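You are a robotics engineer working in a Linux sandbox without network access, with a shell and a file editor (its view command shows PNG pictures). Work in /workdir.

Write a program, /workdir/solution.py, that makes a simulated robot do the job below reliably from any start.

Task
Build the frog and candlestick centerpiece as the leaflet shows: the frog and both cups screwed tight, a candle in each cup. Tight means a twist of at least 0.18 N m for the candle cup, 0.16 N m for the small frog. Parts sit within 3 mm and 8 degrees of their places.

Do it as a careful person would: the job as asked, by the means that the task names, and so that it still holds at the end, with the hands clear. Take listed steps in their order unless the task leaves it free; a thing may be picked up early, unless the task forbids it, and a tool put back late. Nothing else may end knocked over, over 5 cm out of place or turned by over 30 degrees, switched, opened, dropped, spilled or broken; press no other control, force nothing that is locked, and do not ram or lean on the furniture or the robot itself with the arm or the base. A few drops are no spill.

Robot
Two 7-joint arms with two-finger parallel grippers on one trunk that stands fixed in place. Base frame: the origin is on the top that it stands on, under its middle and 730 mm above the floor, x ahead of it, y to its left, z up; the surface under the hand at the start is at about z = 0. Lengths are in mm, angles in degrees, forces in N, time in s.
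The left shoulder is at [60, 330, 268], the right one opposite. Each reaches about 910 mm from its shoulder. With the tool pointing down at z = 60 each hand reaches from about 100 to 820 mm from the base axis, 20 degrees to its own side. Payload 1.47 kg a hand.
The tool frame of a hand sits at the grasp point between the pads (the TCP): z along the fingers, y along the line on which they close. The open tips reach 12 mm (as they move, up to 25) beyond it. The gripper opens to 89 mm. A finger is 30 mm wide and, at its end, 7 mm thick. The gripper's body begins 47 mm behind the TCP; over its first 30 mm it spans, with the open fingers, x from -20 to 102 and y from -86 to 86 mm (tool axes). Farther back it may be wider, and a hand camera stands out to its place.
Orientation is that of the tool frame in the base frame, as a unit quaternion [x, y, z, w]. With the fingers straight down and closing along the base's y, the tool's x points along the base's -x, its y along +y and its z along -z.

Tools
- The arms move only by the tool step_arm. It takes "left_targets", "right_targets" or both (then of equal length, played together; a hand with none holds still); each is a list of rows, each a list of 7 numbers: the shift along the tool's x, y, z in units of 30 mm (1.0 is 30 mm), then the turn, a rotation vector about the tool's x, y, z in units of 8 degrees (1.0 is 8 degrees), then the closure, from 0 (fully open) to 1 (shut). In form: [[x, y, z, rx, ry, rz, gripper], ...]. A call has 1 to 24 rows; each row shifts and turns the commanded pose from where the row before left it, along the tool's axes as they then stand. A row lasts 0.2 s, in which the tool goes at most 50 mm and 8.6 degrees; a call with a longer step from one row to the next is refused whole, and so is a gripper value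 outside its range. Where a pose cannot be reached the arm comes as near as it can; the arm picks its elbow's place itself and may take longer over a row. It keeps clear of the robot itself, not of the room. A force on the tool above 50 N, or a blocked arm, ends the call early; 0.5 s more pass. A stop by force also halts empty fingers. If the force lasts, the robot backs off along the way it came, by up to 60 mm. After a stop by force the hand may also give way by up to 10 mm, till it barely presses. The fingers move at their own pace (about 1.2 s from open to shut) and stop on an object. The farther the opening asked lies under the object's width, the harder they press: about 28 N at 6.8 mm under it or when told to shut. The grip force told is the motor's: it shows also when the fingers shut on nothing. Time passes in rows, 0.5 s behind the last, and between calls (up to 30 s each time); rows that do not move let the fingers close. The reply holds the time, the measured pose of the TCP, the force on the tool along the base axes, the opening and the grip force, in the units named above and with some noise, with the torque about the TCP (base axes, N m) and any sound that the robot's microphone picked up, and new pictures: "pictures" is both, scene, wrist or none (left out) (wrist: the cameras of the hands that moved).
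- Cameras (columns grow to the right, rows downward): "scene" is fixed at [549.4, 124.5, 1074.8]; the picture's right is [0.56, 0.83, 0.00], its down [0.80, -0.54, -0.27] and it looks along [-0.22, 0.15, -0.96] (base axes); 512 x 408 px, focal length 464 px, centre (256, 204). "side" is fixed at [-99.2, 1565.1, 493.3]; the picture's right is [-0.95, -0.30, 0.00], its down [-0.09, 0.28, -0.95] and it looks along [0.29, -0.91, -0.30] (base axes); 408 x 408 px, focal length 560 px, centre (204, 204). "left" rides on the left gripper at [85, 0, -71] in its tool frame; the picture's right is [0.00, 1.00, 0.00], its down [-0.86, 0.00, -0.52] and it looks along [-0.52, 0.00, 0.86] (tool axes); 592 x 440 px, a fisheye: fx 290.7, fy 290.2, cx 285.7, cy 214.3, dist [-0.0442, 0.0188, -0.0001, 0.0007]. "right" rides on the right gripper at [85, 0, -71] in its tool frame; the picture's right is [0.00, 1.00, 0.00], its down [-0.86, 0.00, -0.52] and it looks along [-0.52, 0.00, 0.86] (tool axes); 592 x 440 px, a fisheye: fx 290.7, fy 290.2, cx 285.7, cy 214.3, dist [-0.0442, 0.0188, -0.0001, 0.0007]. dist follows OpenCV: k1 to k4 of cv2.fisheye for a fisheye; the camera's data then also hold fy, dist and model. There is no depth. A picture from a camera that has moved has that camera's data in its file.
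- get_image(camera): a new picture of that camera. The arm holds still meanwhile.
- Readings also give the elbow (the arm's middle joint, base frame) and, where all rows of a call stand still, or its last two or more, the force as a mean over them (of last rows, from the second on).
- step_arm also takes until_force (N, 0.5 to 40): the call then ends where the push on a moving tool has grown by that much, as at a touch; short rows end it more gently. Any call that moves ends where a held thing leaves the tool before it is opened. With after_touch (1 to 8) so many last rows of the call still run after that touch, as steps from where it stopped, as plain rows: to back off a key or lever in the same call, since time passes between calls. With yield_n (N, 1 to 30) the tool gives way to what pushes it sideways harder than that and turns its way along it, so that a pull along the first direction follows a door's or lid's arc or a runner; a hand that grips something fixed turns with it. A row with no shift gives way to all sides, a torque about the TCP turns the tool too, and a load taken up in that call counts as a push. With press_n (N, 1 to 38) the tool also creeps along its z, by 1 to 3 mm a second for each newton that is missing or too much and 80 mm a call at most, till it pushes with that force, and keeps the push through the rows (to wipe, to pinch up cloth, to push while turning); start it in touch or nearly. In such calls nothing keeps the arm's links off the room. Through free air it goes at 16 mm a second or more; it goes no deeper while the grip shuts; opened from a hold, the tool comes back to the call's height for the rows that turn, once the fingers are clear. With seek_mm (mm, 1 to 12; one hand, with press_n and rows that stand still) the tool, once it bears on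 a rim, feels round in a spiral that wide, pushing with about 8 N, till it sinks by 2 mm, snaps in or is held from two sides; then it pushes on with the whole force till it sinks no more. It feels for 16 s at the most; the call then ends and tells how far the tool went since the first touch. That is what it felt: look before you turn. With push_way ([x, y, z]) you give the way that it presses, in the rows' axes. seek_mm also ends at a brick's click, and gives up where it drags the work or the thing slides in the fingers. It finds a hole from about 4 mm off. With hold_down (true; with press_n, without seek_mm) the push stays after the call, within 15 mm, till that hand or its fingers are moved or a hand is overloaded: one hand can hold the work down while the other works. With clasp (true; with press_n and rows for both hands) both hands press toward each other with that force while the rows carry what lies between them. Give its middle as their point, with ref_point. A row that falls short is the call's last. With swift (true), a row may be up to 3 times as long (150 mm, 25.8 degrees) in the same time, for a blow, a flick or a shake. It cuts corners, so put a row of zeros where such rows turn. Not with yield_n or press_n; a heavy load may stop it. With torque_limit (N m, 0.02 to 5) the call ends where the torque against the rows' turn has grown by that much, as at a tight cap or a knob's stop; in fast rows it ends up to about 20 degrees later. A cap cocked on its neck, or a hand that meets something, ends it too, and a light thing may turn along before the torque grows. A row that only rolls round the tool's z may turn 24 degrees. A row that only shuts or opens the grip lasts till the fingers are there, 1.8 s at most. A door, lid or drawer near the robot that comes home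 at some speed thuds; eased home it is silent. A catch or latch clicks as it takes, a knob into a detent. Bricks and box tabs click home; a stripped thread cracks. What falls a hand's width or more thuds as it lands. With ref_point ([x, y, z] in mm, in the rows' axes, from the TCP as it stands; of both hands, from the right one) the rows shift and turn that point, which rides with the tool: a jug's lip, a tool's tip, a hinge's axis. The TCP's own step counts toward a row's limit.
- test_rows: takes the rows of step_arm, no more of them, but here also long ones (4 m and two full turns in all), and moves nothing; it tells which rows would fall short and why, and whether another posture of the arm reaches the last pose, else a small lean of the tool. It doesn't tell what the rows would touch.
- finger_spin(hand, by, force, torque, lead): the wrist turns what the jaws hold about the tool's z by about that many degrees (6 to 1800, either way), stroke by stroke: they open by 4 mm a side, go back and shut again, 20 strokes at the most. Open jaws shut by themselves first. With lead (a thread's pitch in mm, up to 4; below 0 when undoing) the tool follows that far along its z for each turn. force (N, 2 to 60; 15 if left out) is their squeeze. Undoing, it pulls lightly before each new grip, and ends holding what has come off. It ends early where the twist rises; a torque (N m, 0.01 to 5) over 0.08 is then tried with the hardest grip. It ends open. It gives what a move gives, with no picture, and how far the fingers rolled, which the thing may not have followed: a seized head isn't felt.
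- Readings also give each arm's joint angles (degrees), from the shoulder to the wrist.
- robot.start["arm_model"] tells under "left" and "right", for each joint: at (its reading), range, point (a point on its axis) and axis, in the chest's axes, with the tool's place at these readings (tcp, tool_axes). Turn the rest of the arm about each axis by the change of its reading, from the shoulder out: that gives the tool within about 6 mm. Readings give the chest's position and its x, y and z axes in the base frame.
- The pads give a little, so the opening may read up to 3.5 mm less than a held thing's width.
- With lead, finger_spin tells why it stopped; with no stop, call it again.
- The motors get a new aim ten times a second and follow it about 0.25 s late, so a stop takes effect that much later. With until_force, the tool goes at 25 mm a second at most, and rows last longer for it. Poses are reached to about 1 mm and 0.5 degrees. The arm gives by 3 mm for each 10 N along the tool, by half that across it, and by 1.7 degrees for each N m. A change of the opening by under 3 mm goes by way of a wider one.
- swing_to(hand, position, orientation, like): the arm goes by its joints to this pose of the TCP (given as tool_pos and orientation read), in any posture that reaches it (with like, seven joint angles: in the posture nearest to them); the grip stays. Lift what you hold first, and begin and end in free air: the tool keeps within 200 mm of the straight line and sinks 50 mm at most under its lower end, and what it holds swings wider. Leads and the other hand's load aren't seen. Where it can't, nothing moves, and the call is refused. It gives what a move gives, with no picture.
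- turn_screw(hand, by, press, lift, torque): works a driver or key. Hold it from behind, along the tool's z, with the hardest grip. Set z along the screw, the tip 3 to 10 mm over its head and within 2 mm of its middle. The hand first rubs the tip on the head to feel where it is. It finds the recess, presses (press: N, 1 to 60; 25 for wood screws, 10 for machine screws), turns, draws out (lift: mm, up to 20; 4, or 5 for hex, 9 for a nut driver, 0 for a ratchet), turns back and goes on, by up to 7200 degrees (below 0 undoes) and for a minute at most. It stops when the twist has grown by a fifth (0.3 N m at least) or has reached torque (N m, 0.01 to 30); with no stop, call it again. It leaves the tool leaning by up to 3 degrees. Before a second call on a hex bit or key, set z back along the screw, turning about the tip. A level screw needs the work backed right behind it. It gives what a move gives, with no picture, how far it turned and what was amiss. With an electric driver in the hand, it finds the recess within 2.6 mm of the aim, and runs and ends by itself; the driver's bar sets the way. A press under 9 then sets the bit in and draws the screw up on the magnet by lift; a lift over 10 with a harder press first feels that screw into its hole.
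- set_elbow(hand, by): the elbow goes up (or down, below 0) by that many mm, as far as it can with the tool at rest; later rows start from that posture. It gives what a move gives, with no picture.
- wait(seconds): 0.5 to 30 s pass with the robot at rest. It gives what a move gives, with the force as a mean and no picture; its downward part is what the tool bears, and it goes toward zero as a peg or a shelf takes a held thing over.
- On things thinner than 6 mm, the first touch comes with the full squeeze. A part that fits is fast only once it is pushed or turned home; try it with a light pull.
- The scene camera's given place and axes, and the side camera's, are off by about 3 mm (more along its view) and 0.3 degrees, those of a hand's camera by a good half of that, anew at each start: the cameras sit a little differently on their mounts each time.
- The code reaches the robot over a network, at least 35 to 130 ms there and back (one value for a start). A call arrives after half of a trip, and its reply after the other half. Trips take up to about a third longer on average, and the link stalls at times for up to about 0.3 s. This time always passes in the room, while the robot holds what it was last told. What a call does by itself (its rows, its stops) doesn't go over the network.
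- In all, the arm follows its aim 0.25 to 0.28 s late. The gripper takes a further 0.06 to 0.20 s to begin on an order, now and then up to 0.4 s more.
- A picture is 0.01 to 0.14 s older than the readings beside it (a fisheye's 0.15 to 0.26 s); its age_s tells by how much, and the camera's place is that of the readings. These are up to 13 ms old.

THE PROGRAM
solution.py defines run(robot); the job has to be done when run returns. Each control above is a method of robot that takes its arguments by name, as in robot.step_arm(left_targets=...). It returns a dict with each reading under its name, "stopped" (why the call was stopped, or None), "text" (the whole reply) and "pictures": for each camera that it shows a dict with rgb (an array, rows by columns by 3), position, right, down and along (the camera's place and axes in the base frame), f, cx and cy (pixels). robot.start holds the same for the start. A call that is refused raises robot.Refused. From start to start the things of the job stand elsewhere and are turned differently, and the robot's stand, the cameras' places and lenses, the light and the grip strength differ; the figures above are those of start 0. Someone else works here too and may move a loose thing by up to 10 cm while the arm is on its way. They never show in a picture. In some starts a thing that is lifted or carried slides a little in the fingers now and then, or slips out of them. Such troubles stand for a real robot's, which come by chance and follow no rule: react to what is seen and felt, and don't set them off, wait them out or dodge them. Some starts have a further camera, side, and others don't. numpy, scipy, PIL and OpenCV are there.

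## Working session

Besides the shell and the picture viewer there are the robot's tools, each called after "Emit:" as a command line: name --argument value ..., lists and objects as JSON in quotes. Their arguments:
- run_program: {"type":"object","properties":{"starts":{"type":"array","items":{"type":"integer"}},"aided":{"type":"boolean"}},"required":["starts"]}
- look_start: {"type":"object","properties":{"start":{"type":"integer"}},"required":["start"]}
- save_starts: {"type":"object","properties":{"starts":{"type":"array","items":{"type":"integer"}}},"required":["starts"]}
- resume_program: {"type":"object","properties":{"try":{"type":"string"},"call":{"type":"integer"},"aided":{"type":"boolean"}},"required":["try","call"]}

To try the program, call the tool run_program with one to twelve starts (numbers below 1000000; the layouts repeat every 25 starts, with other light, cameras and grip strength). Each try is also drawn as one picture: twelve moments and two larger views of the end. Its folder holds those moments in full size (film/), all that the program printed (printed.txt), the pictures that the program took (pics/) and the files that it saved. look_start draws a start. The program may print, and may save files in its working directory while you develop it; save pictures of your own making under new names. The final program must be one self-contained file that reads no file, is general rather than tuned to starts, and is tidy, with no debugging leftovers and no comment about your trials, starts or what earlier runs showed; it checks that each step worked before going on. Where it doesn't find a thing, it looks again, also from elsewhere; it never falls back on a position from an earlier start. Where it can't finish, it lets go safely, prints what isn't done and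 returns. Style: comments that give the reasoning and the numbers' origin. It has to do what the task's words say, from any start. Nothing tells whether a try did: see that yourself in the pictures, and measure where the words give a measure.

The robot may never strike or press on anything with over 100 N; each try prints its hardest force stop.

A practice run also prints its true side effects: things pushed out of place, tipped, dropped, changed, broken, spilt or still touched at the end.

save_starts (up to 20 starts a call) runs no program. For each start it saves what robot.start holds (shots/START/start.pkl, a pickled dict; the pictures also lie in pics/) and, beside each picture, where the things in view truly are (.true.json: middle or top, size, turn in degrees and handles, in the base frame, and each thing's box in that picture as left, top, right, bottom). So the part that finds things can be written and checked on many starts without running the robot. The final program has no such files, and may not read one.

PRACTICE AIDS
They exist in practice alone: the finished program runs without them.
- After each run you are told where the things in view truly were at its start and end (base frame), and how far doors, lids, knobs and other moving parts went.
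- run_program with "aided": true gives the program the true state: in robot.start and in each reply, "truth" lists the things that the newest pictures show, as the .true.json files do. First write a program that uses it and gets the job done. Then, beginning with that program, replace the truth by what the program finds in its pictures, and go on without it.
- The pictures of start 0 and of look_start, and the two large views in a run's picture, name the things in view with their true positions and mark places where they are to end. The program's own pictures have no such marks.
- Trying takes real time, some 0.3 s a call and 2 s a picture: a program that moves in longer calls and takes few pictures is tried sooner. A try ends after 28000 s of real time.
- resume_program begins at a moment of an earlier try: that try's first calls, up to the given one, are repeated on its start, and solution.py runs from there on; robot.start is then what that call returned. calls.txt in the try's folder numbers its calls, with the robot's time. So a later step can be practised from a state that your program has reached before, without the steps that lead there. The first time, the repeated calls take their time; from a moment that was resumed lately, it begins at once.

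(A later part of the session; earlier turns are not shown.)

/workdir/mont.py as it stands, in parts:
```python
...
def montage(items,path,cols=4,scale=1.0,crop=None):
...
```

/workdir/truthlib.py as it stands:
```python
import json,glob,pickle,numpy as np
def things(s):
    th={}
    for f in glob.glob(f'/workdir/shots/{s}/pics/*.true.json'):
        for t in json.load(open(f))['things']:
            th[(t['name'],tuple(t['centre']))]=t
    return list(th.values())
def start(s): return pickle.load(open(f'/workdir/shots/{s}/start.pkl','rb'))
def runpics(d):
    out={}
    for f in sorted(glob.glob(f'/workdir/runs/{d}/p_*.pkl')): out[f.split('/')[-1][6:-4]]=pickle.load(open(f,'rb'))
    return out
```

```bash
cd /workdir && ls old; grep -n "" old/*survey* 2>/dev/null | head -60; ls shots; ls shots/3/pics; python3 -c "
import json
d=json.load(open('/workdir/shots/3/pics/000_scene.true.json'))
print(d.keys())
for t in d['things'][:3]: print(t)
"
```

```text
0
1
10
11
12
13
14
15
16
17
18
19
2
20
21
22
23
24
3
4
5
6
7
8
9
000_left.json
000_left.png
000_left.true.json
000_right.json
000_right.png
000_right.true.json
000_scene.json
000_scene.png
000_scene.true.json
000_side.json
000_side.png
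000_side.true.json
dict_keys(['time_s', 'things'])
{'name': 'three-rod base', 'centre': [343.0, -231.0, 90.0], 'size': [300.0, 90.0, 180.0], 'yaw': -90.0, 'tilt': 0, 'foot_top_z': [0.0, 180.0], 'box': [200, 185, 333, 250]}
{'name': 'round foot', 'centre': [243.0, 161.0, 9.0], 'size': [50.0, 50.0, 18.0], 'yaw': -36.0, 'tilt': 0, 'foot_top_z': [0.0, 18.0], 'box': [429, 204, 448, 225]}
{'name': 'ball bead', 'centre': [117.0, -225.0, 15.0], 'size': [34.0, 34.0, 29.0], 'yaw': 76.0, 'tilt': 0, 'foot_top_z': [0.0, 29.0], 'box': [283, 126, 296, 139]}
```

```bash
cd /workdir && cat runs/006_start3/solution.py | tail -40; python3 -c "
from truthlib import *; from mont import *
P=runpics('006_start3')
montage([(n,c['rgb']) for n,c in P.items() if n!='scene'][:22],'view/a.png',cols=5,scale=.62)
"
```

```text
            r,a,t,z=(1-f)*np.array([r0,a0,t0,s.cp[2]])+f*np.array([r1,a1,t1,p[2]])
            return np.array([*(s.S+r*np.array([np.cos(np.radians(a)),np.sin(np.radians(a))])),z]),Rz(a+t+180)@DOWN
        L=np.linalg.norm([r1-r0,max(r0,r1)*np.radians(a1-a0),p[2]-s.cp[2]]); T=abs(a1+t1-a0-t0)
        n=max(1,int(np.ceil(max(L/45,T/8))))
        return s.follow([pose(i/n) for i in range(1,n+1)],tag='travel',**kw)
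    def settle(s,p,R=None,tol=.3,n=5):
        p=np.array(p,float); R=s.cR if R is None else R
        for i in range(n):
            if np.abs(s.p-p).max()<tol: break
            s.cp=p+.6*(s.p-p); s.follow([(p,R)],hold=0,tag='settle')
        s.cp=p
    def fingers(s,w,hold=1):
        s.grip=float(np.clip(1-w/89,0,1)); s.read(s.r.step_arm(**{s.side+'_targets':[[0,0,0,0,0,0,s.grip]]*hold},pictures='none')); s.say('fingers %s %s'%(w,s.p))
    def say(s,txt):
        r=s.rep
        ex=[l[:200] for l in r['text'].split('\n') if not l.startswith(('left_','right_','chest','time_s')) and 'joints allow' not in l]
        log(s.side[0],txt,'t',r['time_s'],'F',r[s.side+'_ft_force'],'T',r[s.side+'_torque'],'op',r[s.side+'_opening'],r[s.side+'_finger_force'],'q',s.q.round().astype(int)[[2,3,6]],ex or '')
    def pic(s,name,cam=None):
        cam=cam or s.side
        c=s.r.get_image(camera=cam)['pictures'][cam]; c['tcp']=s.p.copy(); c['R']=s.R.copy(); c['opening']=s.rep[s.side+'_opening']; PICS[name]=c
        pickle.dump(c,open('p_%03d_%s.pkl'%(len(PICS),name),'wb'))
        return c
def run(robot):
    L=Arm(robot,'left'); Rr=Arm(robot,'right')
    L.go([*L.p[:2],340]); Rr.go([*Rr.p[:2],340])
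    def to(A,az,tw,rho=380,z=290,**kw):
        az*=A.sign; tw*=A.sign
        A.travel([*(A.S+rho*np.array([np.cos(np.radians(az)),np.sin(np.radians(az))])),z],az+180+tw,**kw)
    first,second=(L,Rr) if L.polar(L.p)[1]>-Rr.polar(Rr.p)[1] else (Rr,L)
    for A in (first,second):
        to(A,90,90*np.sign(A.q[6]),z=340)
    L.pic('scene','scene')
    for A in (L,Rr):
        s0=np.sign(A.q[6])
        for k,az in enumerate((90,55,20,-15,-50)):
            to(A,az,90*s0,hold=1); A.pic(f'{A.side}_a{k}')
        to(A,-50,0,hold=1); A.pic(f'{A.side}_m')
        for k,az in enumerate((-50,-15,20,55,90)):
            to(A,az,-90*s0,hold=1); A.pic(f'{A.side}_b{k}')
        to(A,90,0,z=340)
```

View /workdir/view/a.png

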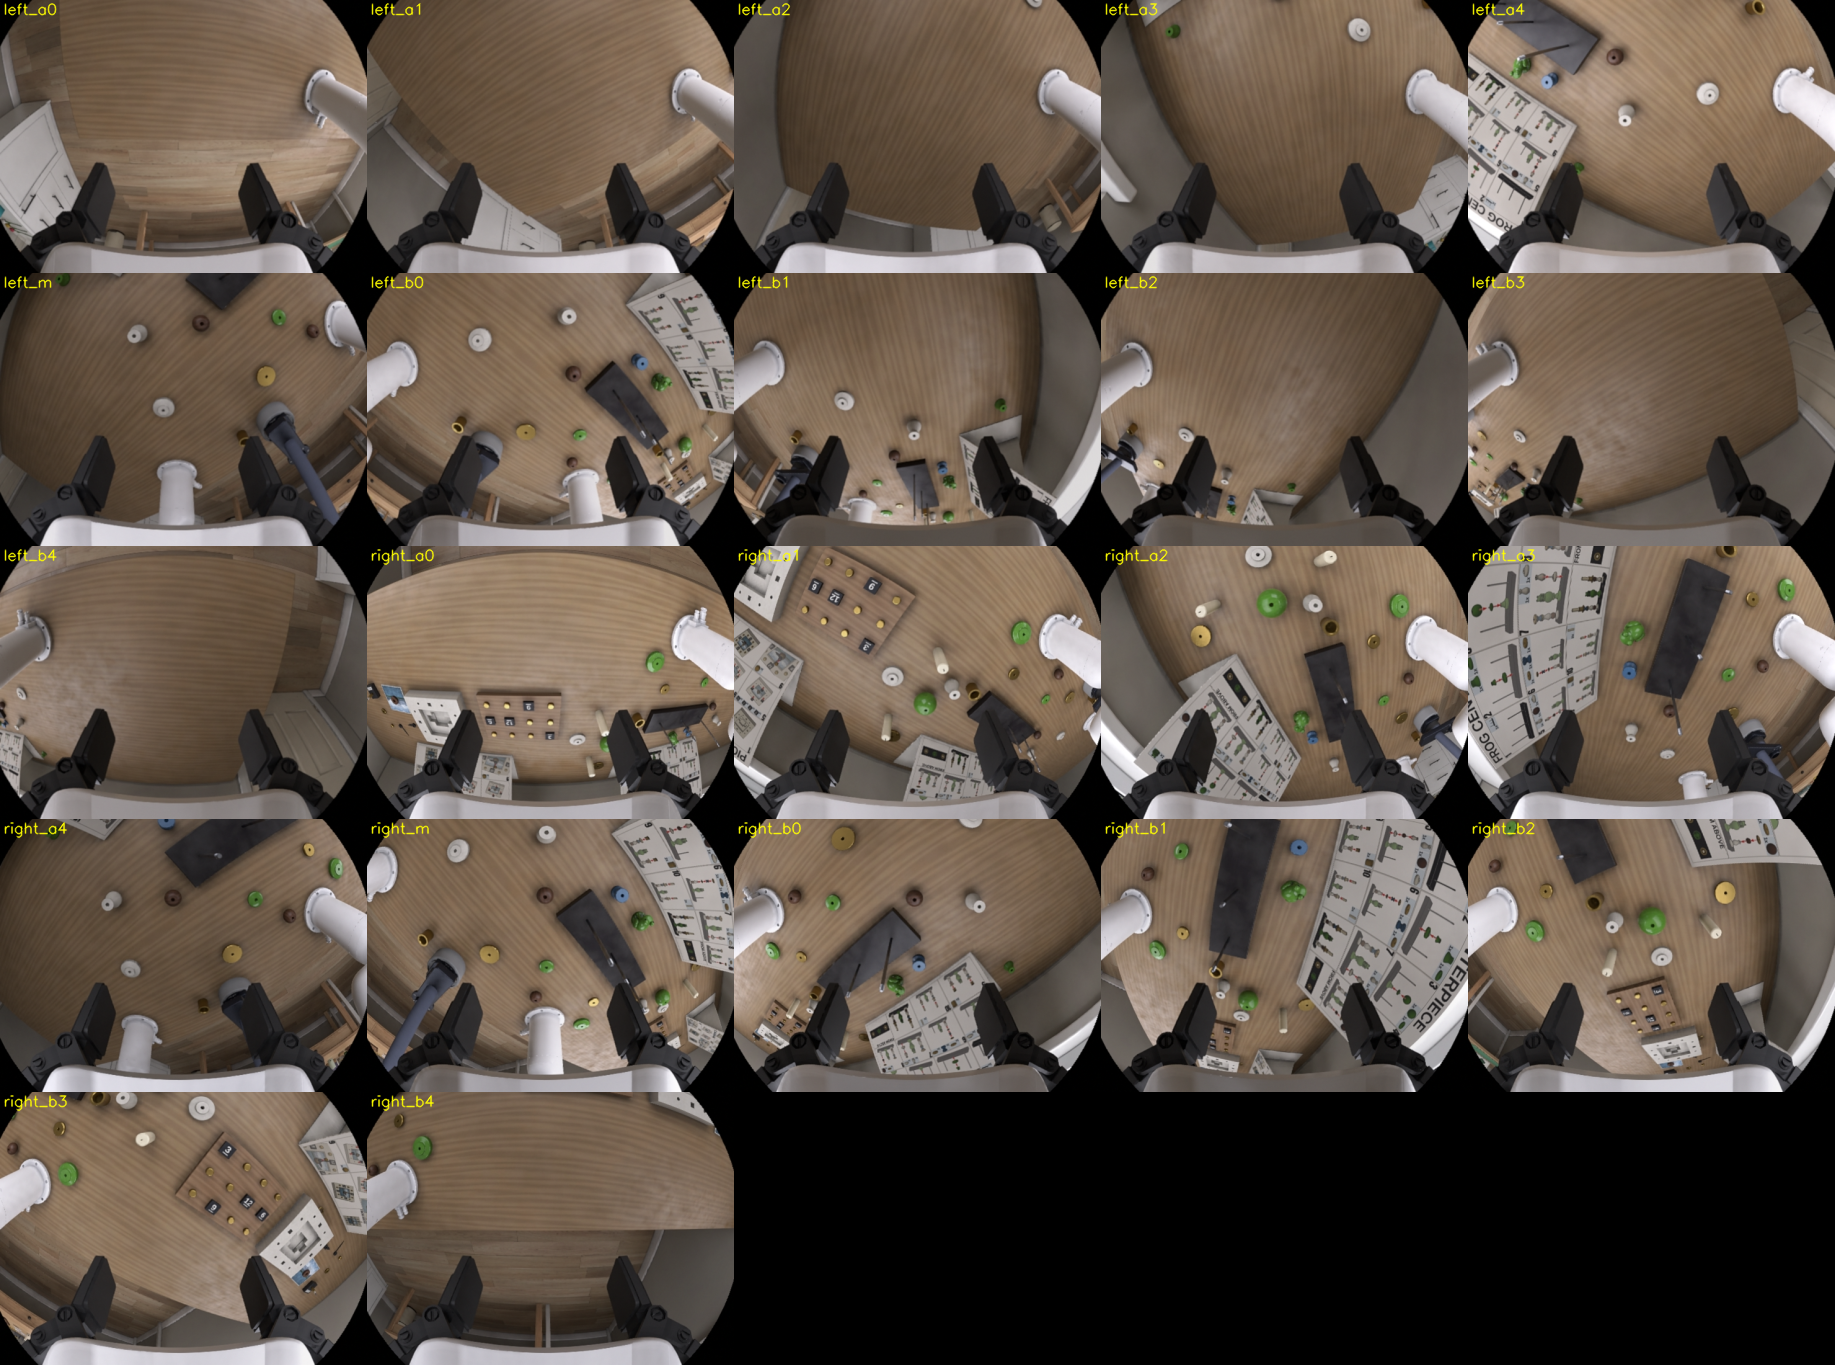

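View /workdir/view/scenes0.png

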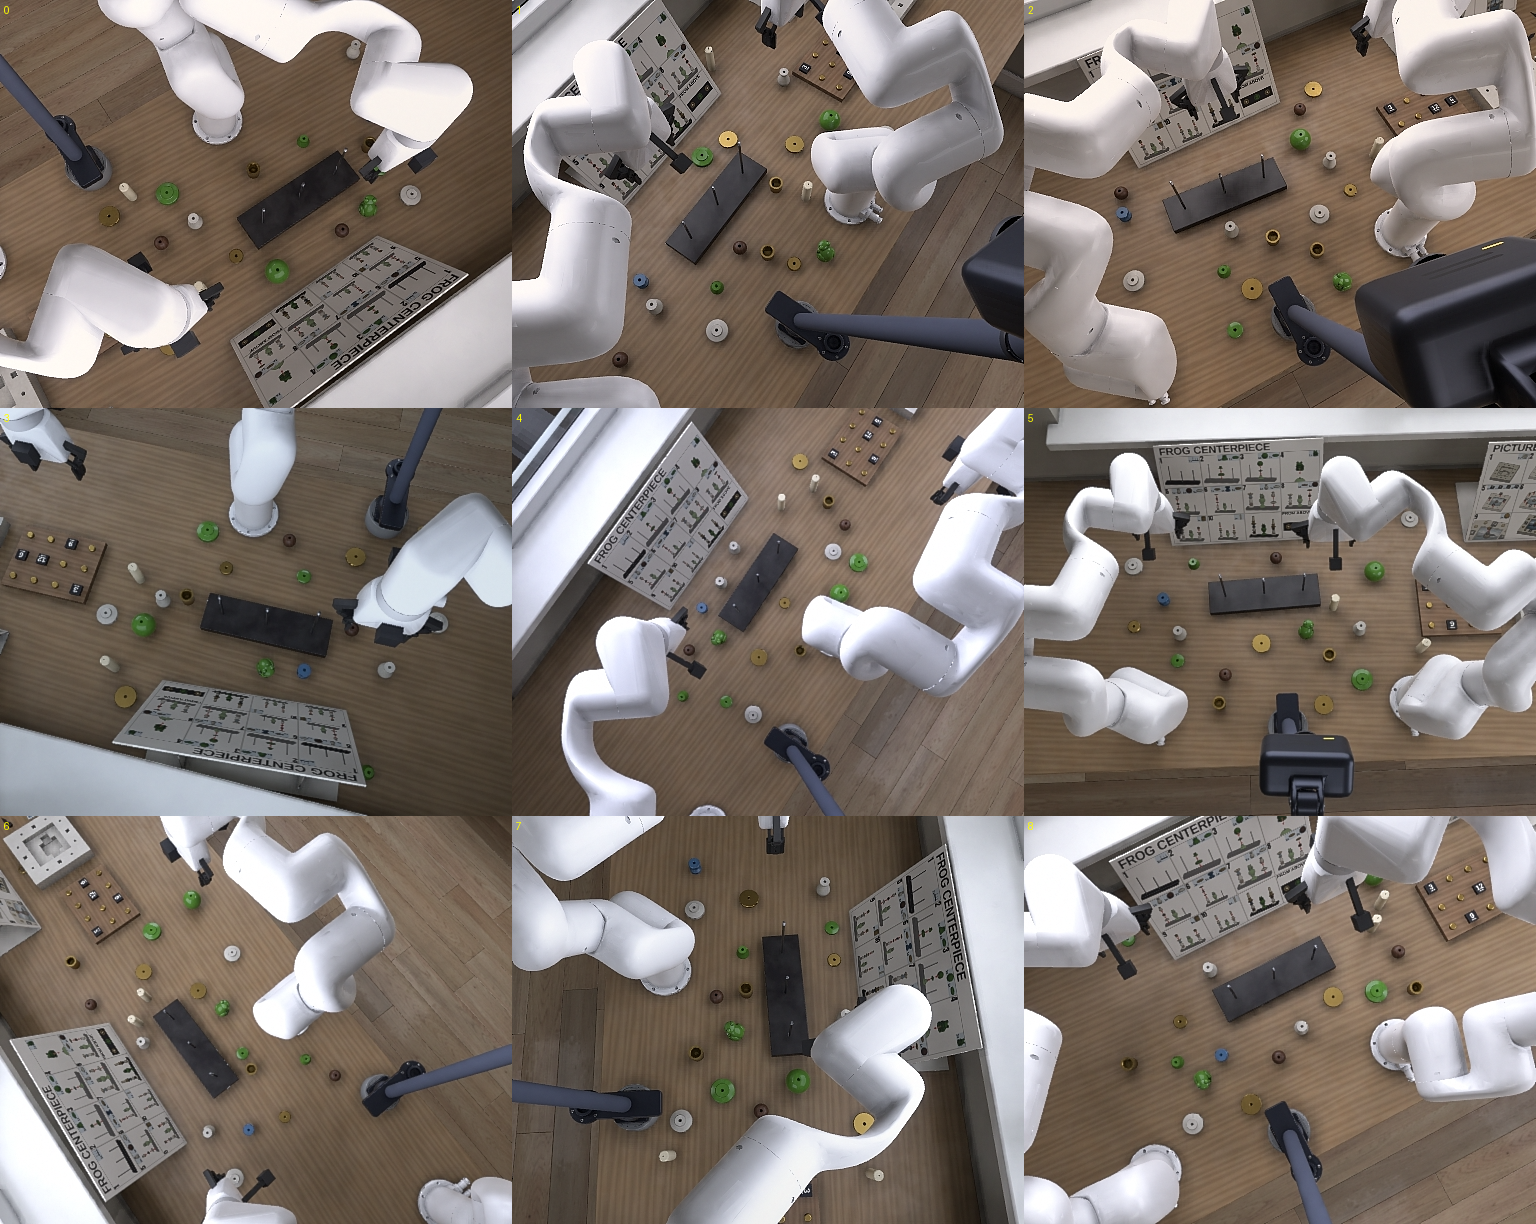

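```bash
cd /workdir && cp solution.py old/exp_016.py && cp runs/006_start3/solution.py solution.py
```

```text
(no output)
```

Emit:
run_program --starts '[1,2,4,5,7,8,9,10,11,12,13,14]'

```text
start 1: the program ran to its end; ended at 65 s after 52 calls; force stops 0; side effects: none; picture: runs/017_start1/film.png
truly, at the start (base frame, mm): three-rod base middle [321.0, -129.0, 90.0], turned 90.0 degrees; round foot middle [143.0, 113.0, 9.0], turned 4.0 degrees; ball bead middle [213.0, -72.0, 15.0], turned -166.0 degrees; vase spindle middle [290.0, 151.0, 26.0], turned -144.0 degrees; spacer ring middle [85.0, -116.0, 5.0], turned 85.0 degrees; spool spindle middle [355.0, 124.0, 15.0], turned 122.0 degrees; drip pan middle [261.0, -383.0, 6.0], turned 54.0 degrees; finial foot middle [439.0, -217.0, 9.0], turned 108.0 degrees; tapered stem middle [203.0, 34.0, 11.0], turned -68.0 degrees; finial collar middle [370.0, 227.0, 5.0], turned 79.0 degrees; finial ball middle [220.0, -488.0, 25.0], turned -118.0 degrees; round foot middle [78.0, -548.0, 9.0], turned 23.0 degrees; vase spindle middle [396.0, -531.0, 26.0], turned -175.0 degrees; ball bead middle [280.0, 284.0, 15.0], turned -84.0 degrees; drip pan middle [413.0, -296.0, 6.0], turned 98.0 degrees; short candle middle [156.0, -277.0, 44.0], turned 11.0 degrees
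truly, at the end (base frame, mm): three-rod base middle [321.0, -129.0, 90.0], turned 90.0 degrees; round foot middle [143.0, 113.0, 9.0], turned 4.0 degrees; ball bead middle [213.0, -72.0, 15.0], turned -166.0 degrees; vase spindle middle [290.0, 151.0, 26.0], turned -144.0 degrees; spacer ring middle [85.0, -116.0, 5.0], turned 85.0 degrees; spool spindle middle [355.0, 124.0, 15.0], turned 122.0 degrees; drip pan middle [261.0, -383.0, 6.0], turned 54.0 degrees; finial foot middle [439.0, -217.0, 9.0], turned 108.0 degrees; tapered stem middle [203.0, 34.0, 11.0], turned -68.0 degrees; finial collar middle [370.0, 227.0, 5.0], turned 79.0 degrees; finial ball middle [220.0, -488.0, 25.0], turned -118.0 degrees; round foot middle [78.0, -548.0, 9.0], turned 23.0 degrees; vase spindle middle [396.0, -531.0, 26.0], turned -175.0 degrees; ball bead middle [280.0, 284.0, 15.0], turned -84.0 degrees; drip pan middle [413.0, -296.0, 6.0], turned 98.0 degrees; short candle middle [156.0, -277.0, 44.0], turned 11.0 degrees

start 2: the program ran to its end; ended at 68 s after 52 calls; force stops 0; side effects: none; picture: runs/017_start2/film.png
truly, at the start (base frame, mm): three-rod base middle [346.0, 8.0, 90.0], turned -94.0 degrees; round foot middle [248.0, 291.0, 9.0], turned 36.0 degrees; ball bead middle [480.0, -278.0, 15.0], turned 70.0 degrees; vase spindle middle [250.0, 35.0, 26.0], turned -129.0 degrees; spacer ring middle [213.0, -279.0, 5.0], turned 22.0 degrees; spool spindle middle [412.0, 253.0, 15.0], turned -87.0 degrees; drip pan middle [524.0, -345.0, 6.0], turned 92.0 degrees; finial foot middle [133.0, -402.0, 9.0], turned 97.0 degrees; tapered stem middle [171.0, 94.0, 11.0], turned 5.0 degrees; finial collar middle [38.0, 128.0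, 5.0], turned -15.0 degrees; finial ball middle [392.0, -231.0, 25.0], turned -154.0 degrees; round foot middle [192.0, -177.0, 9.0], turned -120.0 degrees; vase spindle middle [302.0, -268.0, 26.0], turned -35.0 degrees; ball bead middle [470.0, 239.0, 15.0], turned 142.0 degrees; drip pan middle [103.0, 53.0, 6.0], turned 14.0 degrees; short candle middle [215.0, -399.0, 44.0], turned 61.0 degrees
truly, at the end (base frame, mm): three-rod base middle [346.0, 8.0, 90.0], turned -94.0 degrees; round foot middle [248.0, 291.0, 9.0], turned 36.0 degrees; ball bead middle [480.0, -278.0, 15.0], turned 70.0 degrees; vase spindle middle [250.0, 35.0, 26.0], turned -129.0 degrees; spacer ring middle [213.0, -279.0, 5.0], turned 22.0 degrees; spool spindle middle [412.0, 253.0, 15.0], turned -87.0 degrees; drip pan middle [524.0, -345.0, 6.0], turned 92.0 degrees; finial foot middle [133.0, -402.0, 9.0], turned 97.0 degrees; tapered stem middle [171.0, 94.0, 11.0], turned 5.0 degrees; finial collar middle [38.0, 128.0, 5.0], turned -15.0 degrees; finial ball middle [392.0, -231.0, 25.0], turned -154.0 degrees; round foot middle [192.0, -177.0, 9.0], turned -120.0 degrees; vase spindle middle [302.0, -268.0, 26.0], turned -35.0 degrees; ball bead middle [470.0, 239.0, 15.0], turned 142.0 degrees; drip pan middle [103.0, 53.0, 6.0], turned 14.0 degrees; short candle middle [215.0, -399.0, 44.0], turned 61.0 degrees

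start 4: the program ran to its end; ended at 65 s after 52 calls; force stops 0; side effects: none; picture: runs/017_start4/film.png
truly, at the start (base frame, mm): three-rod base middle [334.0, -336.0, 90.0], turned -89.0 degrees; round foot middle [130.0, -5.0, 9.0], turned 34.0 degrees; ball bead middle [215.0, -627.0, 15.0], turned -162.0 degrees; vase spindle middle [451.0, -380.0, 26.0], turned -111.0 degrees; spacer ring middle [235.0, -328.0, 5.0], turned -92.0 degrees; spool spindle middle [430.0, -178.0, 15.0], turned -25.0 degrees; drip pan middle [440.0, -722.0, 6.0], turned -178.0 degrees; finial foot middle [118.0, -554.0, 9.0], turned 174.0 degrees; tapered stem middle [330.0, 67.0, 11.0], turned 144.0 degrees; finial collar middle [216.0, 9.0, 5.0], turned -143.0 degrees; finial ball middle [116.0, -439.0, 25.0], turned -158.0 degrees; round foot middle [200.0, -540.0, 9.0], turned -59.0 degrees; vase spindle middle [425.0, -271.0, 26.0], turned -120.0 degrees; ball bead middle [391.0, -55.0, 15.0], turned 107.0 degrees; drip pan middle [209.0, -151.0, 6.0], turned 43.0 degrees; short candle middle [409.0, -569.0, 44.0], turned -60.0 degrees
truly, at the end (base frame, mm): three-rod base middle [334.0, -336.0, 90.0], turned -89.0 degrees; round foot middle [130.0, -5.0, 9.0], turned 34.0 degrees; ball bead middle [215.0, -627.0, 15.0], turned -162.0 degrees; vase spindle middle [451.0, -380.0, 26.0], turned -111.0 degrees; spacer ring middle [235.0, -328.0, 5.0], turned -92.0 degrees; spool spindle middle [430.0, -178.0, 15.0], turned -25.0 degrees; drip pan middle [440.0, -722.0, 6.0], turned -178.0 degrees; finial foot middle [118.0, -554.0, 9.0], turned 174.0 degrees; tapered stem middle [330.0, 67.0, 11.0], turned 144.0 degrees; finial collar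 middle [216.0, 9.0, 5.0], turned -143.0 degrees; finial ball middle [116.0, -439.0, 25.0], turned -158.0 degrees; round foot middle [200.0, -540.0, 9.0], turned -59.0 degrees; vase spindle middle [425.0, -271.0, 26.0], turned -120.0 degrees; ball bead middle [391.0, -55.0, 15.0], turned 107.0 degrees; drip pan middle [209.0, -151.0, 6.0], turned 43.0 degrees; short candle middle [409.0, -569.0, 44.0], turned -60.0 degrees

start 5: the program ran to its end; ended at 68 s after 51 calls; force stops 0; side effects: none; picture: runs/017_start5/film.png
truly, at the start (base frame, mm): three-rod base middle [361.0, 49.0, 90.0], turned -87.0 degrees; round foot middle [457.0, 410.0, 9.0], turned -6.0 degrees; ball bead middle [142.0, 157.0, 15.0], turned -102.0 degrees; vase spindle middle [256.0, 276.0, 26.0], turned -144.0 degrees; spacer ring middle [284.0, 402.0, 5.0], turned 180.0 degrees; spool spindle middle [355.0, 322.0, 15.0], turned -26.0 degrees; drip pan middle [56.0, -95.0, 6.0], turned 129.0 degrees; finial foot middle [118.0, -199.0, 9.0], turned 86.0 degrees; tapered stem middle [460.0, 243.0, 11.0], turned 15.0 degrees; finial collar middle [186.0, 283.0, 5.0], turned 157.0 degrees; finial ball middle [412.0, -254.0, 25.0], turned 149.0 degrees; round foot middle [575.0, -372.0, 9.0], turned -22.0 degrees; vase spindle middle [251.0, -201.0, 26.0], turned 121.0 degrees; ball bead middle [465.0, 14.0, 15.0], turned -132.0 degrees; drip pan middle [224.0, 61.0, 6.0], turned -23.0 degrees; short candle middle [320.0, -137.0, 44.0], turned 45.0 degrees
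truly, at the end (base frame, mm): three-rod base middle [361.0, 49.0, 90.0], turned -87.0 degrees; round foot middle [457.0, 410.0, 9.0], turned -6.0 degrees; ball bead middle [142.0, 157.0, 15.0], turned -102.0 degrees; vase spindle middle [256.0, 276.0, 26.0], turned -144.0 degrees; spacer ring middle [284.0, 402.0, 5.0], turned 180.0 degrees; spool spindle middle [355.0, 322.0, 15.0], turned -26.0 degrees; drip pan middle [56.0, -95.0, 6.0], turned 129.0 degrees; finial foot middle [118.0, -199.0, 9.0], turned 86.0 degrees; tapered stem middle [460.0, 243.0, 11.0], turned 15.0 degrees; finial collar middle [186.0, 283.0, 5.0], turned 157.0 degrees; finial ball middle [412.0, -254.0, 25.0], turned 149.0 degrees; round foot middle [575.0, -372.0, 9.0], turned -22.0 degrees; vase spindle middle [251.0, -201.0, 26.0], turned 121.0 degrees; ball bead middle [465.0, 14.0, 15.0], turned -132.0 degrees; drip pan middle [224.0, 61.0, 6.0], turned -23.0 degrees; short candle middle [320.0, -137.0, 44.0], turned 45.0 degrees

start 7: the program ran to its end; ended at 67 s after 52 calls; force stops 0; side effects: none; picture: runs/017_start7/film.png
truly, at the start (base frame, mm): three-rod base middle [350.0, 253.0, 90.0], turned -89.0 degrees; round foot middle [133.0, 493.0, 9.0], turned 165.0 degrees; ball bead middle [278.0, -22.0, 15.0], turned 103.0 degrees; vase spindle middle [464.0, 529.0, 26.0], turned -112.0 degrees; spacer ring middle [477.0, 337.0, 5.0], turned 63.0 degrees; spool spindle middle [137.0, 613.0, 15.0], turned -98.0 degrees; drip pan middle [508.0, -62.0, 6.0], turned -127.0 degrees; finial foot middle [193.0, 29.0, 9.0], turned -134.0 degrees; tapered stem middle [252.0, 370.0, 11.0], turned 146.0 degrees; finial collar middle [479.0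, 424.0, 5.0], turned 54.0 degrees; finial ball middle [365.0, 40.0, 25.0], turned -107.0 degrees; round foot middle [97.0, -33.0, 9.0], turned -47.0 degrees; vase spindle middle [484.0, 183.0, 26.0], turned -177.0 degrees; ball bead middle [184.0, 254.0, 15.0], turned -60.0 degrees; drip pan middle [273.0, 516.0, 6.0], turned 113.0 degrees; short candle middle [74.0, -107.0, 44.0], turned -153.0 degrees
truly, at the end (base frame, mm): three-rod base middle [350.0, 253.0, 90.0], turned -89.0 degrees; round foot middle [133.0, 493.0, 9.0], turned 165.0 degrees; ball bead middle [278.0, -22.0, 15.0], turned 103.0 degrees; vase spindle middle [464.0, 529.0, 26.0], turned -112.0 degrees; spacer ring middle [477.0, 337.0, 5.0], turned 63.0 degrees; spool spindle middle [137.0, 613.0, 15.0], turned -98.0 degrees; drip pan middle [508.0, -62.0, 6.0], turned -127.0 degrees; finial foot middle [193.0, 29.0, 9.0], turned -134.0 degrees; tapered stem middle [252.0, 370.0, 11.0], turned 146.0 degrees; finial collar middle [479.0, 424.0, 5.0], turned 54.0 degrees; finial ball middle [365.0, 40.0, 25.0], turned -107.0 degrees; round foot middle [97.0, -33.0, 9.0], turned -47.0 degrees; vase spindle middle [484.0, 183.0, 26.0], turned -177.0 degrees; ball bead middle [184.0, 254.0, 15.0], turned -60.0 degrees; drip pan middle [273.0, 516.0, 6.0], turned 113.0 degrees; short candle middle [74.0, -107.0, 44.0], turned -153.0 degrees

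start 8: the program ran to its end; ended at 70 s after 51 calls; force stops 0; side effects: none; picture: runs/017_start8/film.png
truly, at the start (base frame, mm): three-rod base middle [343.0, -138.0, 90.0], turned -90.0 degrees; round foot middle [119.0, 199.0, 9.0], turned -124.0 degrees; ball bead middle [261.0, -444.0, 15.0], turned -134.0 degrees; vase spindle middle [204.0, -141.0, 26.0], turned -119.0 degrees; spacer ring middle [356.0, 118.0, 5.0], turned 81.0 degrees; spool spindle middle [234.0, 62.0, 15.0], turned 37.0 degrees; drip pan middle [236.0, -247.0, 6.0], turned -1.0 degrees; finial foot middle [199.0, -349.0, 9.0], turned -40.0 degrees; tapered stem middle [269.0, 168.0, 11.0], turned -133.0 degrees; finial collar middle [605.0, 144.0, 5.0], turned -152.0 degrees; finial ball middle [463.0, -481.0, 25.0], turned 13.0 degrees; round foot middle [72.0, -453.0, 9.0], turned 153.0 degrees; vase spindle middle [435.0, -6.0, 26.0], turned 165.0 degrees; ball bead middle [166.0, -59.0, 15.0], turned 107.0 degrees; drip pan middle [95.0, 53.0, 6.0], turned 142.0 degrees; short candle middle [347.0, -416.0, 44.0], turned 26.0 degrees
truly, at the end (base frame, mm): three-rod base middle [343.0, -138.0, 90.0], turned -90.0 degrees; round foot middle [119.0, 199.0, 9.0], turned -124.0 degrees; ball bead middle [261.0, -444.0, 15.0], turned -134.0 degrees; vase spindle middle [204.0, -141.0, 26.0], turned -119.0 degrees; spacer ring middle [356.0, 118.0, 5.0], turned 81.0 degrees; spool spindle middle [234.0, 62.0, 15.0], turned 37.0 degrees; drip pan middle [236.0, -247.0, 6.0], turned -1.0 degrees; finial foot middle [199.0, -349.0, 9.0], turned -40.0 degrees; tapered stem middle [269.0, 168.0, 11.0], turned -133.0 degrees; finial collar middle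 [605.0, 144.0, 5.0], turned -152.0 degrees; finial ball middle [463.0, -481.0, 25.0], turned 13.0 degrees; round foot middle [72.0, -453.0, 9.0], turned 153.0 degrees; vase spindle middle [435.0, -6.0, 26.0], turned 165.0 degrees; ball bead middle [166.0, -59.0, 15.0], turned 107.0 degrees; drip pan middle [95.0, 53.0, 6.0], turned 142.0 degrees; short candle middle [347.0, -416.0, 44.0], turned 26.0 degrees

start 9: the program ran to its end; ended at 70 s after 51 calls; force stops 0; side effects: none; picture: runs/017_start9/film.png
truly, at the start (base frame, mm): three-rod base middle [355.0, 2.0, 90.0], turned -85.0 degrees; round foot middle [142.0, 171.0, 9.0], turned -47.0 degrees; ball bead middle [474.0, -361.0, 15.0], turned -2.0 degrees; vase spindle middle [355.0, 211.0, 26.0], turned 25.0 degrees; spacer ring middle [65.0, 132.0, 5.0], turned -64.0 degrees; spool spindle middle [213.0, 138.0, 15.0], turned -163.0 degrees; drip pan middle [317.0, -361.0, 6.0], turned 31.0 degrees; finial foot middle [177.0, -380.0, 9.0], turned -108.0 degrees; tapered stem middle [210.0, 378.0, 11.0], turned -157.0 degrees; finial collar middle [192.0, 261.0, 5.0], turned -13.0 degrees; finial ball middle [45.0, -433.0, 25.0], turned 31.0 degrees; round foot middle [246.0, -125.0, 9.0], turned 23.0 degrees; vase spindle middle [321.0, -191.0, 26.0], turned 121.0 degrees; ball bead middle [104.0, -87.0, 15.0], turned -18.0 degrees; drip pan middle [96.0, 51.0, 6.0], turned -128.0 degrees; short candle middle [473.0, -299.0, 44.0], turned -33.0 degrees
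truly, at the end (base frame, mm): three-rod base middle [355.0, 2.0, 90.0], turned -85.0 degrees; round foot middle [142.0, 171.0, 9.0], turned -47.0 degrees; ball bead middle [474.0, -361.0, 15.0], turned -2.0 degrees; vase spindle middle [355.0, 211.0, 26.0], turned 25.0 degrees; spacer ring middle [65.0, 132.0, 5.0], turned -64.0 degrees; spool spindle middle [213.0, 138.0, 15.0], turned -163.0 degrees; drip pan middle [317.0, -361.0, 6.0], turned 31.0 degrees; finial foot middle [177.0, -380.0, 9.0], turned -108.0 degrees; tapered stem middle [210.0, 378.0, 11.0], turned -157.0 degrees; finial collar middle [192.0, 261.0, 5.0], turned -13.0 degrees; finial ball middle [45.0, -433.0, 25.0], turned 31.0 degrees; round foot middle [246.0, -125.0, 9.0], turned 23.0 degrees; vase spindle middle [321.0, -191.0, 26.0], turned 121.0 degrees; ball bead middle [104.0, -87.0, 15.0], turned -18.0 degrees; drip pan middle [96.0, 51.0, 6.0], turned -128.0 degrees; short candle middle [473.0, -299.0, 44.0], turned -33.0 degrees

start 10: the program ran to its end; ended at 68 s after 52 calls; force stops 0; side effects: none; picture: runs/017_start10/film.png
truly, at the start (base frame, mm): three-rod base middle [339.0, -132.0, 90.0], turned -92.0 degrees; round foot middle [154.0, 160.0, 9.0], turned 64.0 degrees; ball bead middle [518.0, -561.0, 15.0], turned -119.0 degrees; vase spindle middle [237.0, -10.0, 26.0], turned -120.0 degrees; spacer ring middle [197.0, -169.0, 5.0], turned 29.0 degrees; spool spindle middle [425.0, -172.0, 15.0], turned -91.0 degrees; drip pan middle [228.0, -417.0, 6.0], turned -70.0 degrees; finial foot middle [187.0, -273.0, 9.0], turned 72.0 degrees; tapered stem middle [251.0, -86.0, 11.0], turned 81.0 degrees; finial collar middle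 [430.0, 170.0, 5.0], turned -62.0 degrees; finial ball middle [412.0, -448.0, 25.0], turned 82.0 degrees; round foot middle [84.0, -454.0, 9.0], turned -121.0 degrees; vase spindle middle [447.0, -265.0, 26.0], turned 39.0 degrees; ball bead middle [322.0, 192.0, 15.0], turned -44.0 degrees; drip pan middle [269.0, 110.0, 6.0], turned -5.0 degrees; short candle middle [297.0, -327.0, 44.0], turned -93.0 degrees
truly, at the end (base frame, mm): three-rod base middle [339.0, -132.0, 90.0], turned -92.0 degrees; round foot middle [154.0, 160.0, 9.0], turned 64.0 degrees; ball bead middle [518.0, -561.0, 15.0], turned -119.0 degrees; vase spindle middle [237.0, -10.0, 26.0], turned -120.0 degrees; spacer ring middle [197.0, -169.0, 5.0], turned 29.0 degrees; spool spindle middle [425.0, -172.0, 15.0], turned -91.0 degrees; drip pan middle [228.0, -417.0, 6.0], turned -70.0 degrees; finial foot middle [187.0, -273.0, 9.0], turned 72.0 degrees; tapered stem middle [251.0, -86.0, 11.0], turned 81.0 degrees; finial collar middle [430.0, 170.0, 5.0], turned -62.0 degrees; finial ball middle [412.0, -448.0, 25.0], turned 82.0 degrees; round foot middle [84.0, -454.0, 9.0], turned -121.0 degrees; vase spindle middle [447.0, -265.0, 26.0], turned 39.0 degrees; ball bead middle [322.0, 192.0, 15.0], turned -44.0 degrees; drip pan middle [269.0, 110.0, 6.0], turned -5.0 degrees; short candle middle [297.0, -327.0, 44.0], turned -93.0 degrees

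start 11: the program ran to its end; ended at 66 s after 52 calls; force stops 0; side effects: none; picture: runs/017_start11/film.png
truly, at the start (base frame, mm): three-rod base middle [348.0, -315.0, 90.0], turned -89.0 degrees; round foot middle [144.0, -254.0, 9.0], turned 27.0 degrees; ball bead middle [172.0, -431.0, 15.0], turned 147.0 degrees; vase spindle middle [328.0, -111.0, 26.0], turned 136.0 degrees; spacer ring middle [176.0, -503.0, 5.0], turned -66.0 degrees; spool spindle middle [210.0, -127.0, 15.0], turned 109.0 degrees; drip pan middle [372.0, -618.0, 6.0], turned -9.0 degrees; finial foot middle [88.0, -485.0, 9.0], turned -12.0 degrees; tapered stem middle [110.0, -10.0, 11.0], turned -158.0 degrees; finial collar middle [235.0, -190.0, 5.0], turned -120.0 degrees; finial ball middle [457.0, -671.0, 25.0], turned -43.0 degrees; round foot middle [267.0, -632.0, 9.0], turned -88.0 degrees; vase spindle middle [180.0, -699.0, 26.0], turned 155.0 degrees; ball bead middle [437.0, -368.0, 15.0], turned -151.0 degrees; drip pan middle [247.0, -457.0, 6.0], turned -177.0 degrees; short candle middle [66.0, -752.0, 44.0], turned 9.0 degrees
truly, at the end (base frame, mm): three-rod base middle [348.0, -315.0, 90.0], turned -89.0 degrees; round foot middle [144.0, -254.0, 9.0], turned 27.0 degrees; ball bead middle [172.0, -431.0, 15.0], turned 147.0 degrees; vase spindle middle [328.0, -111.0, 26.0], turned 136.0 degrees; spacer ring middle [176.0, -503.0, 5.0], turned -66.0 degrees; spool spindle middle [210.0, -127.0, 15.0], turned 109.0 degrees; drip pan middle [372.0, -618.0, 6.0], turned -9.0 degrees; finial foot middle [88.0, -485.0, 9.0], turned -12.0 degrees; tapered stem middle [110.0, -10.0, 11.0], turned -158.0 degrees; finial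 collar middle [235.0, -190.0, 5.0], turned -120.0 degrees; finial ball middle [457.0, -671.0, 25.0], turned -43.0 degrees; round foot middle [267.0, -632.0, 9.0], turned -88.0 degrees; vase spindle middle [180.0, -699.0, 26.0], turned 155.0 degrees; ball bead middle [437.0, -368.0, 15.0], turned -151.0 degrees; drip pan middle [247.0, -457.0, 6.0], turned -177.0 degrees; short candle middle [66.0, -752.0, 44.0], turned 9.0 degrees

start 12: the program ran to its end; ended at 67 s after 52 calls; force stops 0; side effects: none; picture: runs/017_start12/film.png
truly, at the start (base frame, mm): three-rod base middle [305.0, -178.0, 90.0], turned -88.0 degrees; round foot middle [112.0, -144.0, 9.0], turned 64.0 degrees; ball bead middle [397.0, -258.0, 15.0], turned 175.0 degrees; vase spindle middle [434.0, 56.0, 26.0], turned 13.0 degrees; spacer ring middle [275.0, 37.0, 5.0], turned -8.0 degrees; spool spindle middle [504.0, 81.0, 15.0], turned 37.0 degrees; drip pan middle [59.0, -546.0, 6.0], turned -165.0 degrees; finial foot middle [280.0, -561.0, 9.0], turned -9.0 degrees; tapered stem middle [58.0, 70.0, 11.0], turned 32.0 degrees; finial collar middle [182.0, -58.0, 5.0], turned 179.0 degrees; finial ball middle [511.0, -553.0, 25.0], turned -64.0 degrees; round foot middle [199.0, -225.0, 9.0], turned 134.0 degrees; vase spindle middle [381.0, -560.0, 26.0], turned -67.0 degrees; ball bead middle [405.0, -92.0, 15.0], turned -178.0 degrees; drip pan middle [171.0, -377.0, 6.0], turned 77.0 degrees; short candle middle [484.0, -667.0, 44.0], turned 105.0 degrees
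truly, at the end (base frame, mm): three-rod base middle [305.0, -178.0, 90.0], turned -88.0 degrees; round foot middle [112.0, -144.0, 9.0], turned 64.0 degrees; ball bead middle [397.0, -258.0, 15.0], turned 175.0 degrees; vase spindle middle [434.0, 56.0, 26.0], turned 13.0 degrees; spacer ring middle [275.0, 37.0, 5.0], turned -8.0 degrees; spool spindle middle [504.0, 81.0, 15.0], turned 37.0 degrees; drip pan middle [59.0, -546.0, 6.0], turned -165.0 degrees; finial foot middle [280.0, -561.0, 9.0], turned -9.0 degrees; tapered stem middle [58.0, 70.0, 11.0], turned 32.0 degrees; finial collar middle [182.0, -58.0, 5.0], turned 179.0 degrees; finial ball middle [511.0, -553.0, 25.0], turned -64.0 degrees; round foot middle [199.0, -225.0, 9.0], turned 134.0 degrees; vase spindle middle [381.0, -560.0, 26.0], turned -67.0 degrees; ball bead middle [405.0, -92.0, 15.0], turned -178.0 degrees; drip pan middle [171.0, -377.0, 6.0], turned 77.0 degrees; short candle middle [484.0, -667.0, 44.0], turned 105.0 degrees

start 13: the program ran to its end; ended at 70 s after 51 calls; force stops 0; side effects: none; picture: runs/017_start13/film.png
truly, at the start (base frame, mm): three-rod base middle [361.0, 116.0, 90.0], turned -95.0 degrees; round foot middle [120.0, 208.0, 9.0], turned 50.0 degrees; ball bead middle [462.0, -245.0, 15.0], turned 123.0 degrees; vase spindle middle [247.0, 231.0, 26.0], turned -31.0 degrees; spacer ring middle [481.0, 82.0, 5.0], turned 177.0 degrees; spool spindle middle [358.0, 306.0, 15.0], turned 39.0 degrees; drip pan middle [310.0, -140.0, 6.0], turned 149.0 degrees; finial foot middle [213.0, -169.0, 9.0], turned -84.0 degrees; tapered stem middle [454.0, 323.0, 11.0], turned -48.0 degrees; finial collar middle [319.0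, 445.0, 5.0], turned -122.0 degrees; finial ball middle [489.0, -146.0, 25.0], turned 52.0 degrees; round foot middle [80.0, -228.0, 9.0], turned -106.0 degrees; vase spindle middle [259.0, 139.0, 26.0], turned -7.0 degrees; ball bead middle [240.0, 372.0, 15.0], turned 171.0 degrees; drip pan middle [60.0, -98.0, 6.0], turned -103.0 degrees; short candle middle [191.0, -277.0, 44.0], turned 150.0 degrees
truly, at the end (base frame, mm): three-rod base middle [361.0, 116.0, 90.0], turned -95.0 degrees; round foot middle [120.0, 208.0, 9.0], turned 50.0 degrees; ball bead middle [462.0, -245.0, 15.0], turned 123.0 degrees; vase spindle middle [247.0, 231.0, 26.0], turned -31.0 degrees; spacer ring middle [481.0, 82.0, 5.0], turned 177.0 degrees; spool spindle middle [358.0, 306.0, 15.0], turned 39.0 degrees; drip pan middle [310.0, -140.0, 6.0], turned 149.0 degrees; finial foot middle [213.0, -169.0, 9.0], turned -84.0 degrees; tapered stem middle [454.0, 323.0, 11.0], turned -48.0 degrees; finial collar middle [319.0, 445.0, 5.0], turned -122.0 degrees; finial ball middle [489.0, -146.0, 25.0], turned 52.0 degrees; round foot middle [80.0, -228.0, 9.0], turned -106.0 degrees; vase spindle middle [259.0, 139.0, 26.0], turned -7.0 degrees; ball bead middle [240.0, 372.0, 15.0], turned 171.0 degrees; drip pan middle [60.0, -98.0, 6.0], turned -103.0 degrees; short candle middle [191.0, -277.0, 44.0], turned 150.0 degrees

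start 14: the program ran to its end; ended at 72 s after 51 calls; force stops 0; side effects: none; picture: runs/017_start14/film.png
truly, at the start (base frame, mm): three-rod base middle [361.0, 68.0, 90.0], turned -80.0 degrees; round foot middle [517.0, 393.0, 9.0], turned -154.0 degrees; ball bead middle [452.0, -133.0, 15.0], turned 67.0 degrees; vase spindle middle [222.0, 347.0, 26.0], turned 104.0 degrees; spacer ring middle [186.0, 275.0, 5.0], turned 64.0 degrees; spool spindle middle [406.0, 266.0, 15.0], turned 172.0 degrees; drip pan middle [180.0, -148.0, 6.0], turned -56.0 degrees; finial foot middle [186.0, -34.0, 9.0], turned 2.0 degrees; tapered stem middle [177.0, 185.0, 11.0], turned 73.0 degrees; finial collar middle [428.0, 342.0, 5.0], turned -47.0 degrees; finial ball middle [541.0, -367.0, 25.0], turned 105.0 degrees; round foot middle [81.0, -207.0, 9.0], turned -22.0 degrees; vase spindle middle [543.0, -208.0, 26.0], turned -132.0 degrees; ball bead middle [329.0, -155.0, 15.0], turned -15.0 degrees; drip pan middle [232.0, -249.0, 6.0], turned 42.0 degrees; short candle middle [372.0, -207.0, 44.0], turned -14.0 degrees
truly, at the end (base frame, mm): three-rod base middle [361.0, 68.0, 90.0], turned -80.0 degrees; round foot middle [517.0, 393.0, 9.0], turned -154.0 degrees; ball bead middle [452.0, -133.0, 15.0], turned 67.0 degrees; vase spindle middle [222.0, 347.0, 26.0], turned 104.0 degrees; spacer ring middle [186.0, 275.0, 5.0], turned 64.0 degrees; spool spindle middle [406.0, 266.0, 15.0], turned 172.0 degrees; drip pan middle [180.0, -148.0, 6.0], turned -56.0 degrees; finial foot middle [186.0, -34.0, 9.0], turned 2.0 degrees; tapered stem middle [177.0, 185.0, 11.0], turned 73.0 degrees; finial collar middle [428.0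, 342.0, 5.0], turned -47.0 degrees; finial ball middle [541.0, -367.0, 25.0], turned 105.0 degrees; round foot middle [81.0, -207.0, 9.0], turned -22.0 degrees; vase spindle middle [543.0, -208.0, 26.0], turned -132.0 degrees; ball bead middle [329.0, -155.0, 15.0], turned -15.0 degrees; drip pan middle [232.0, -249.0, 6.0], turned 42.0 degrees; short candle middle [372.0, -207.0, 44.0], turned -14.0 degrees
```

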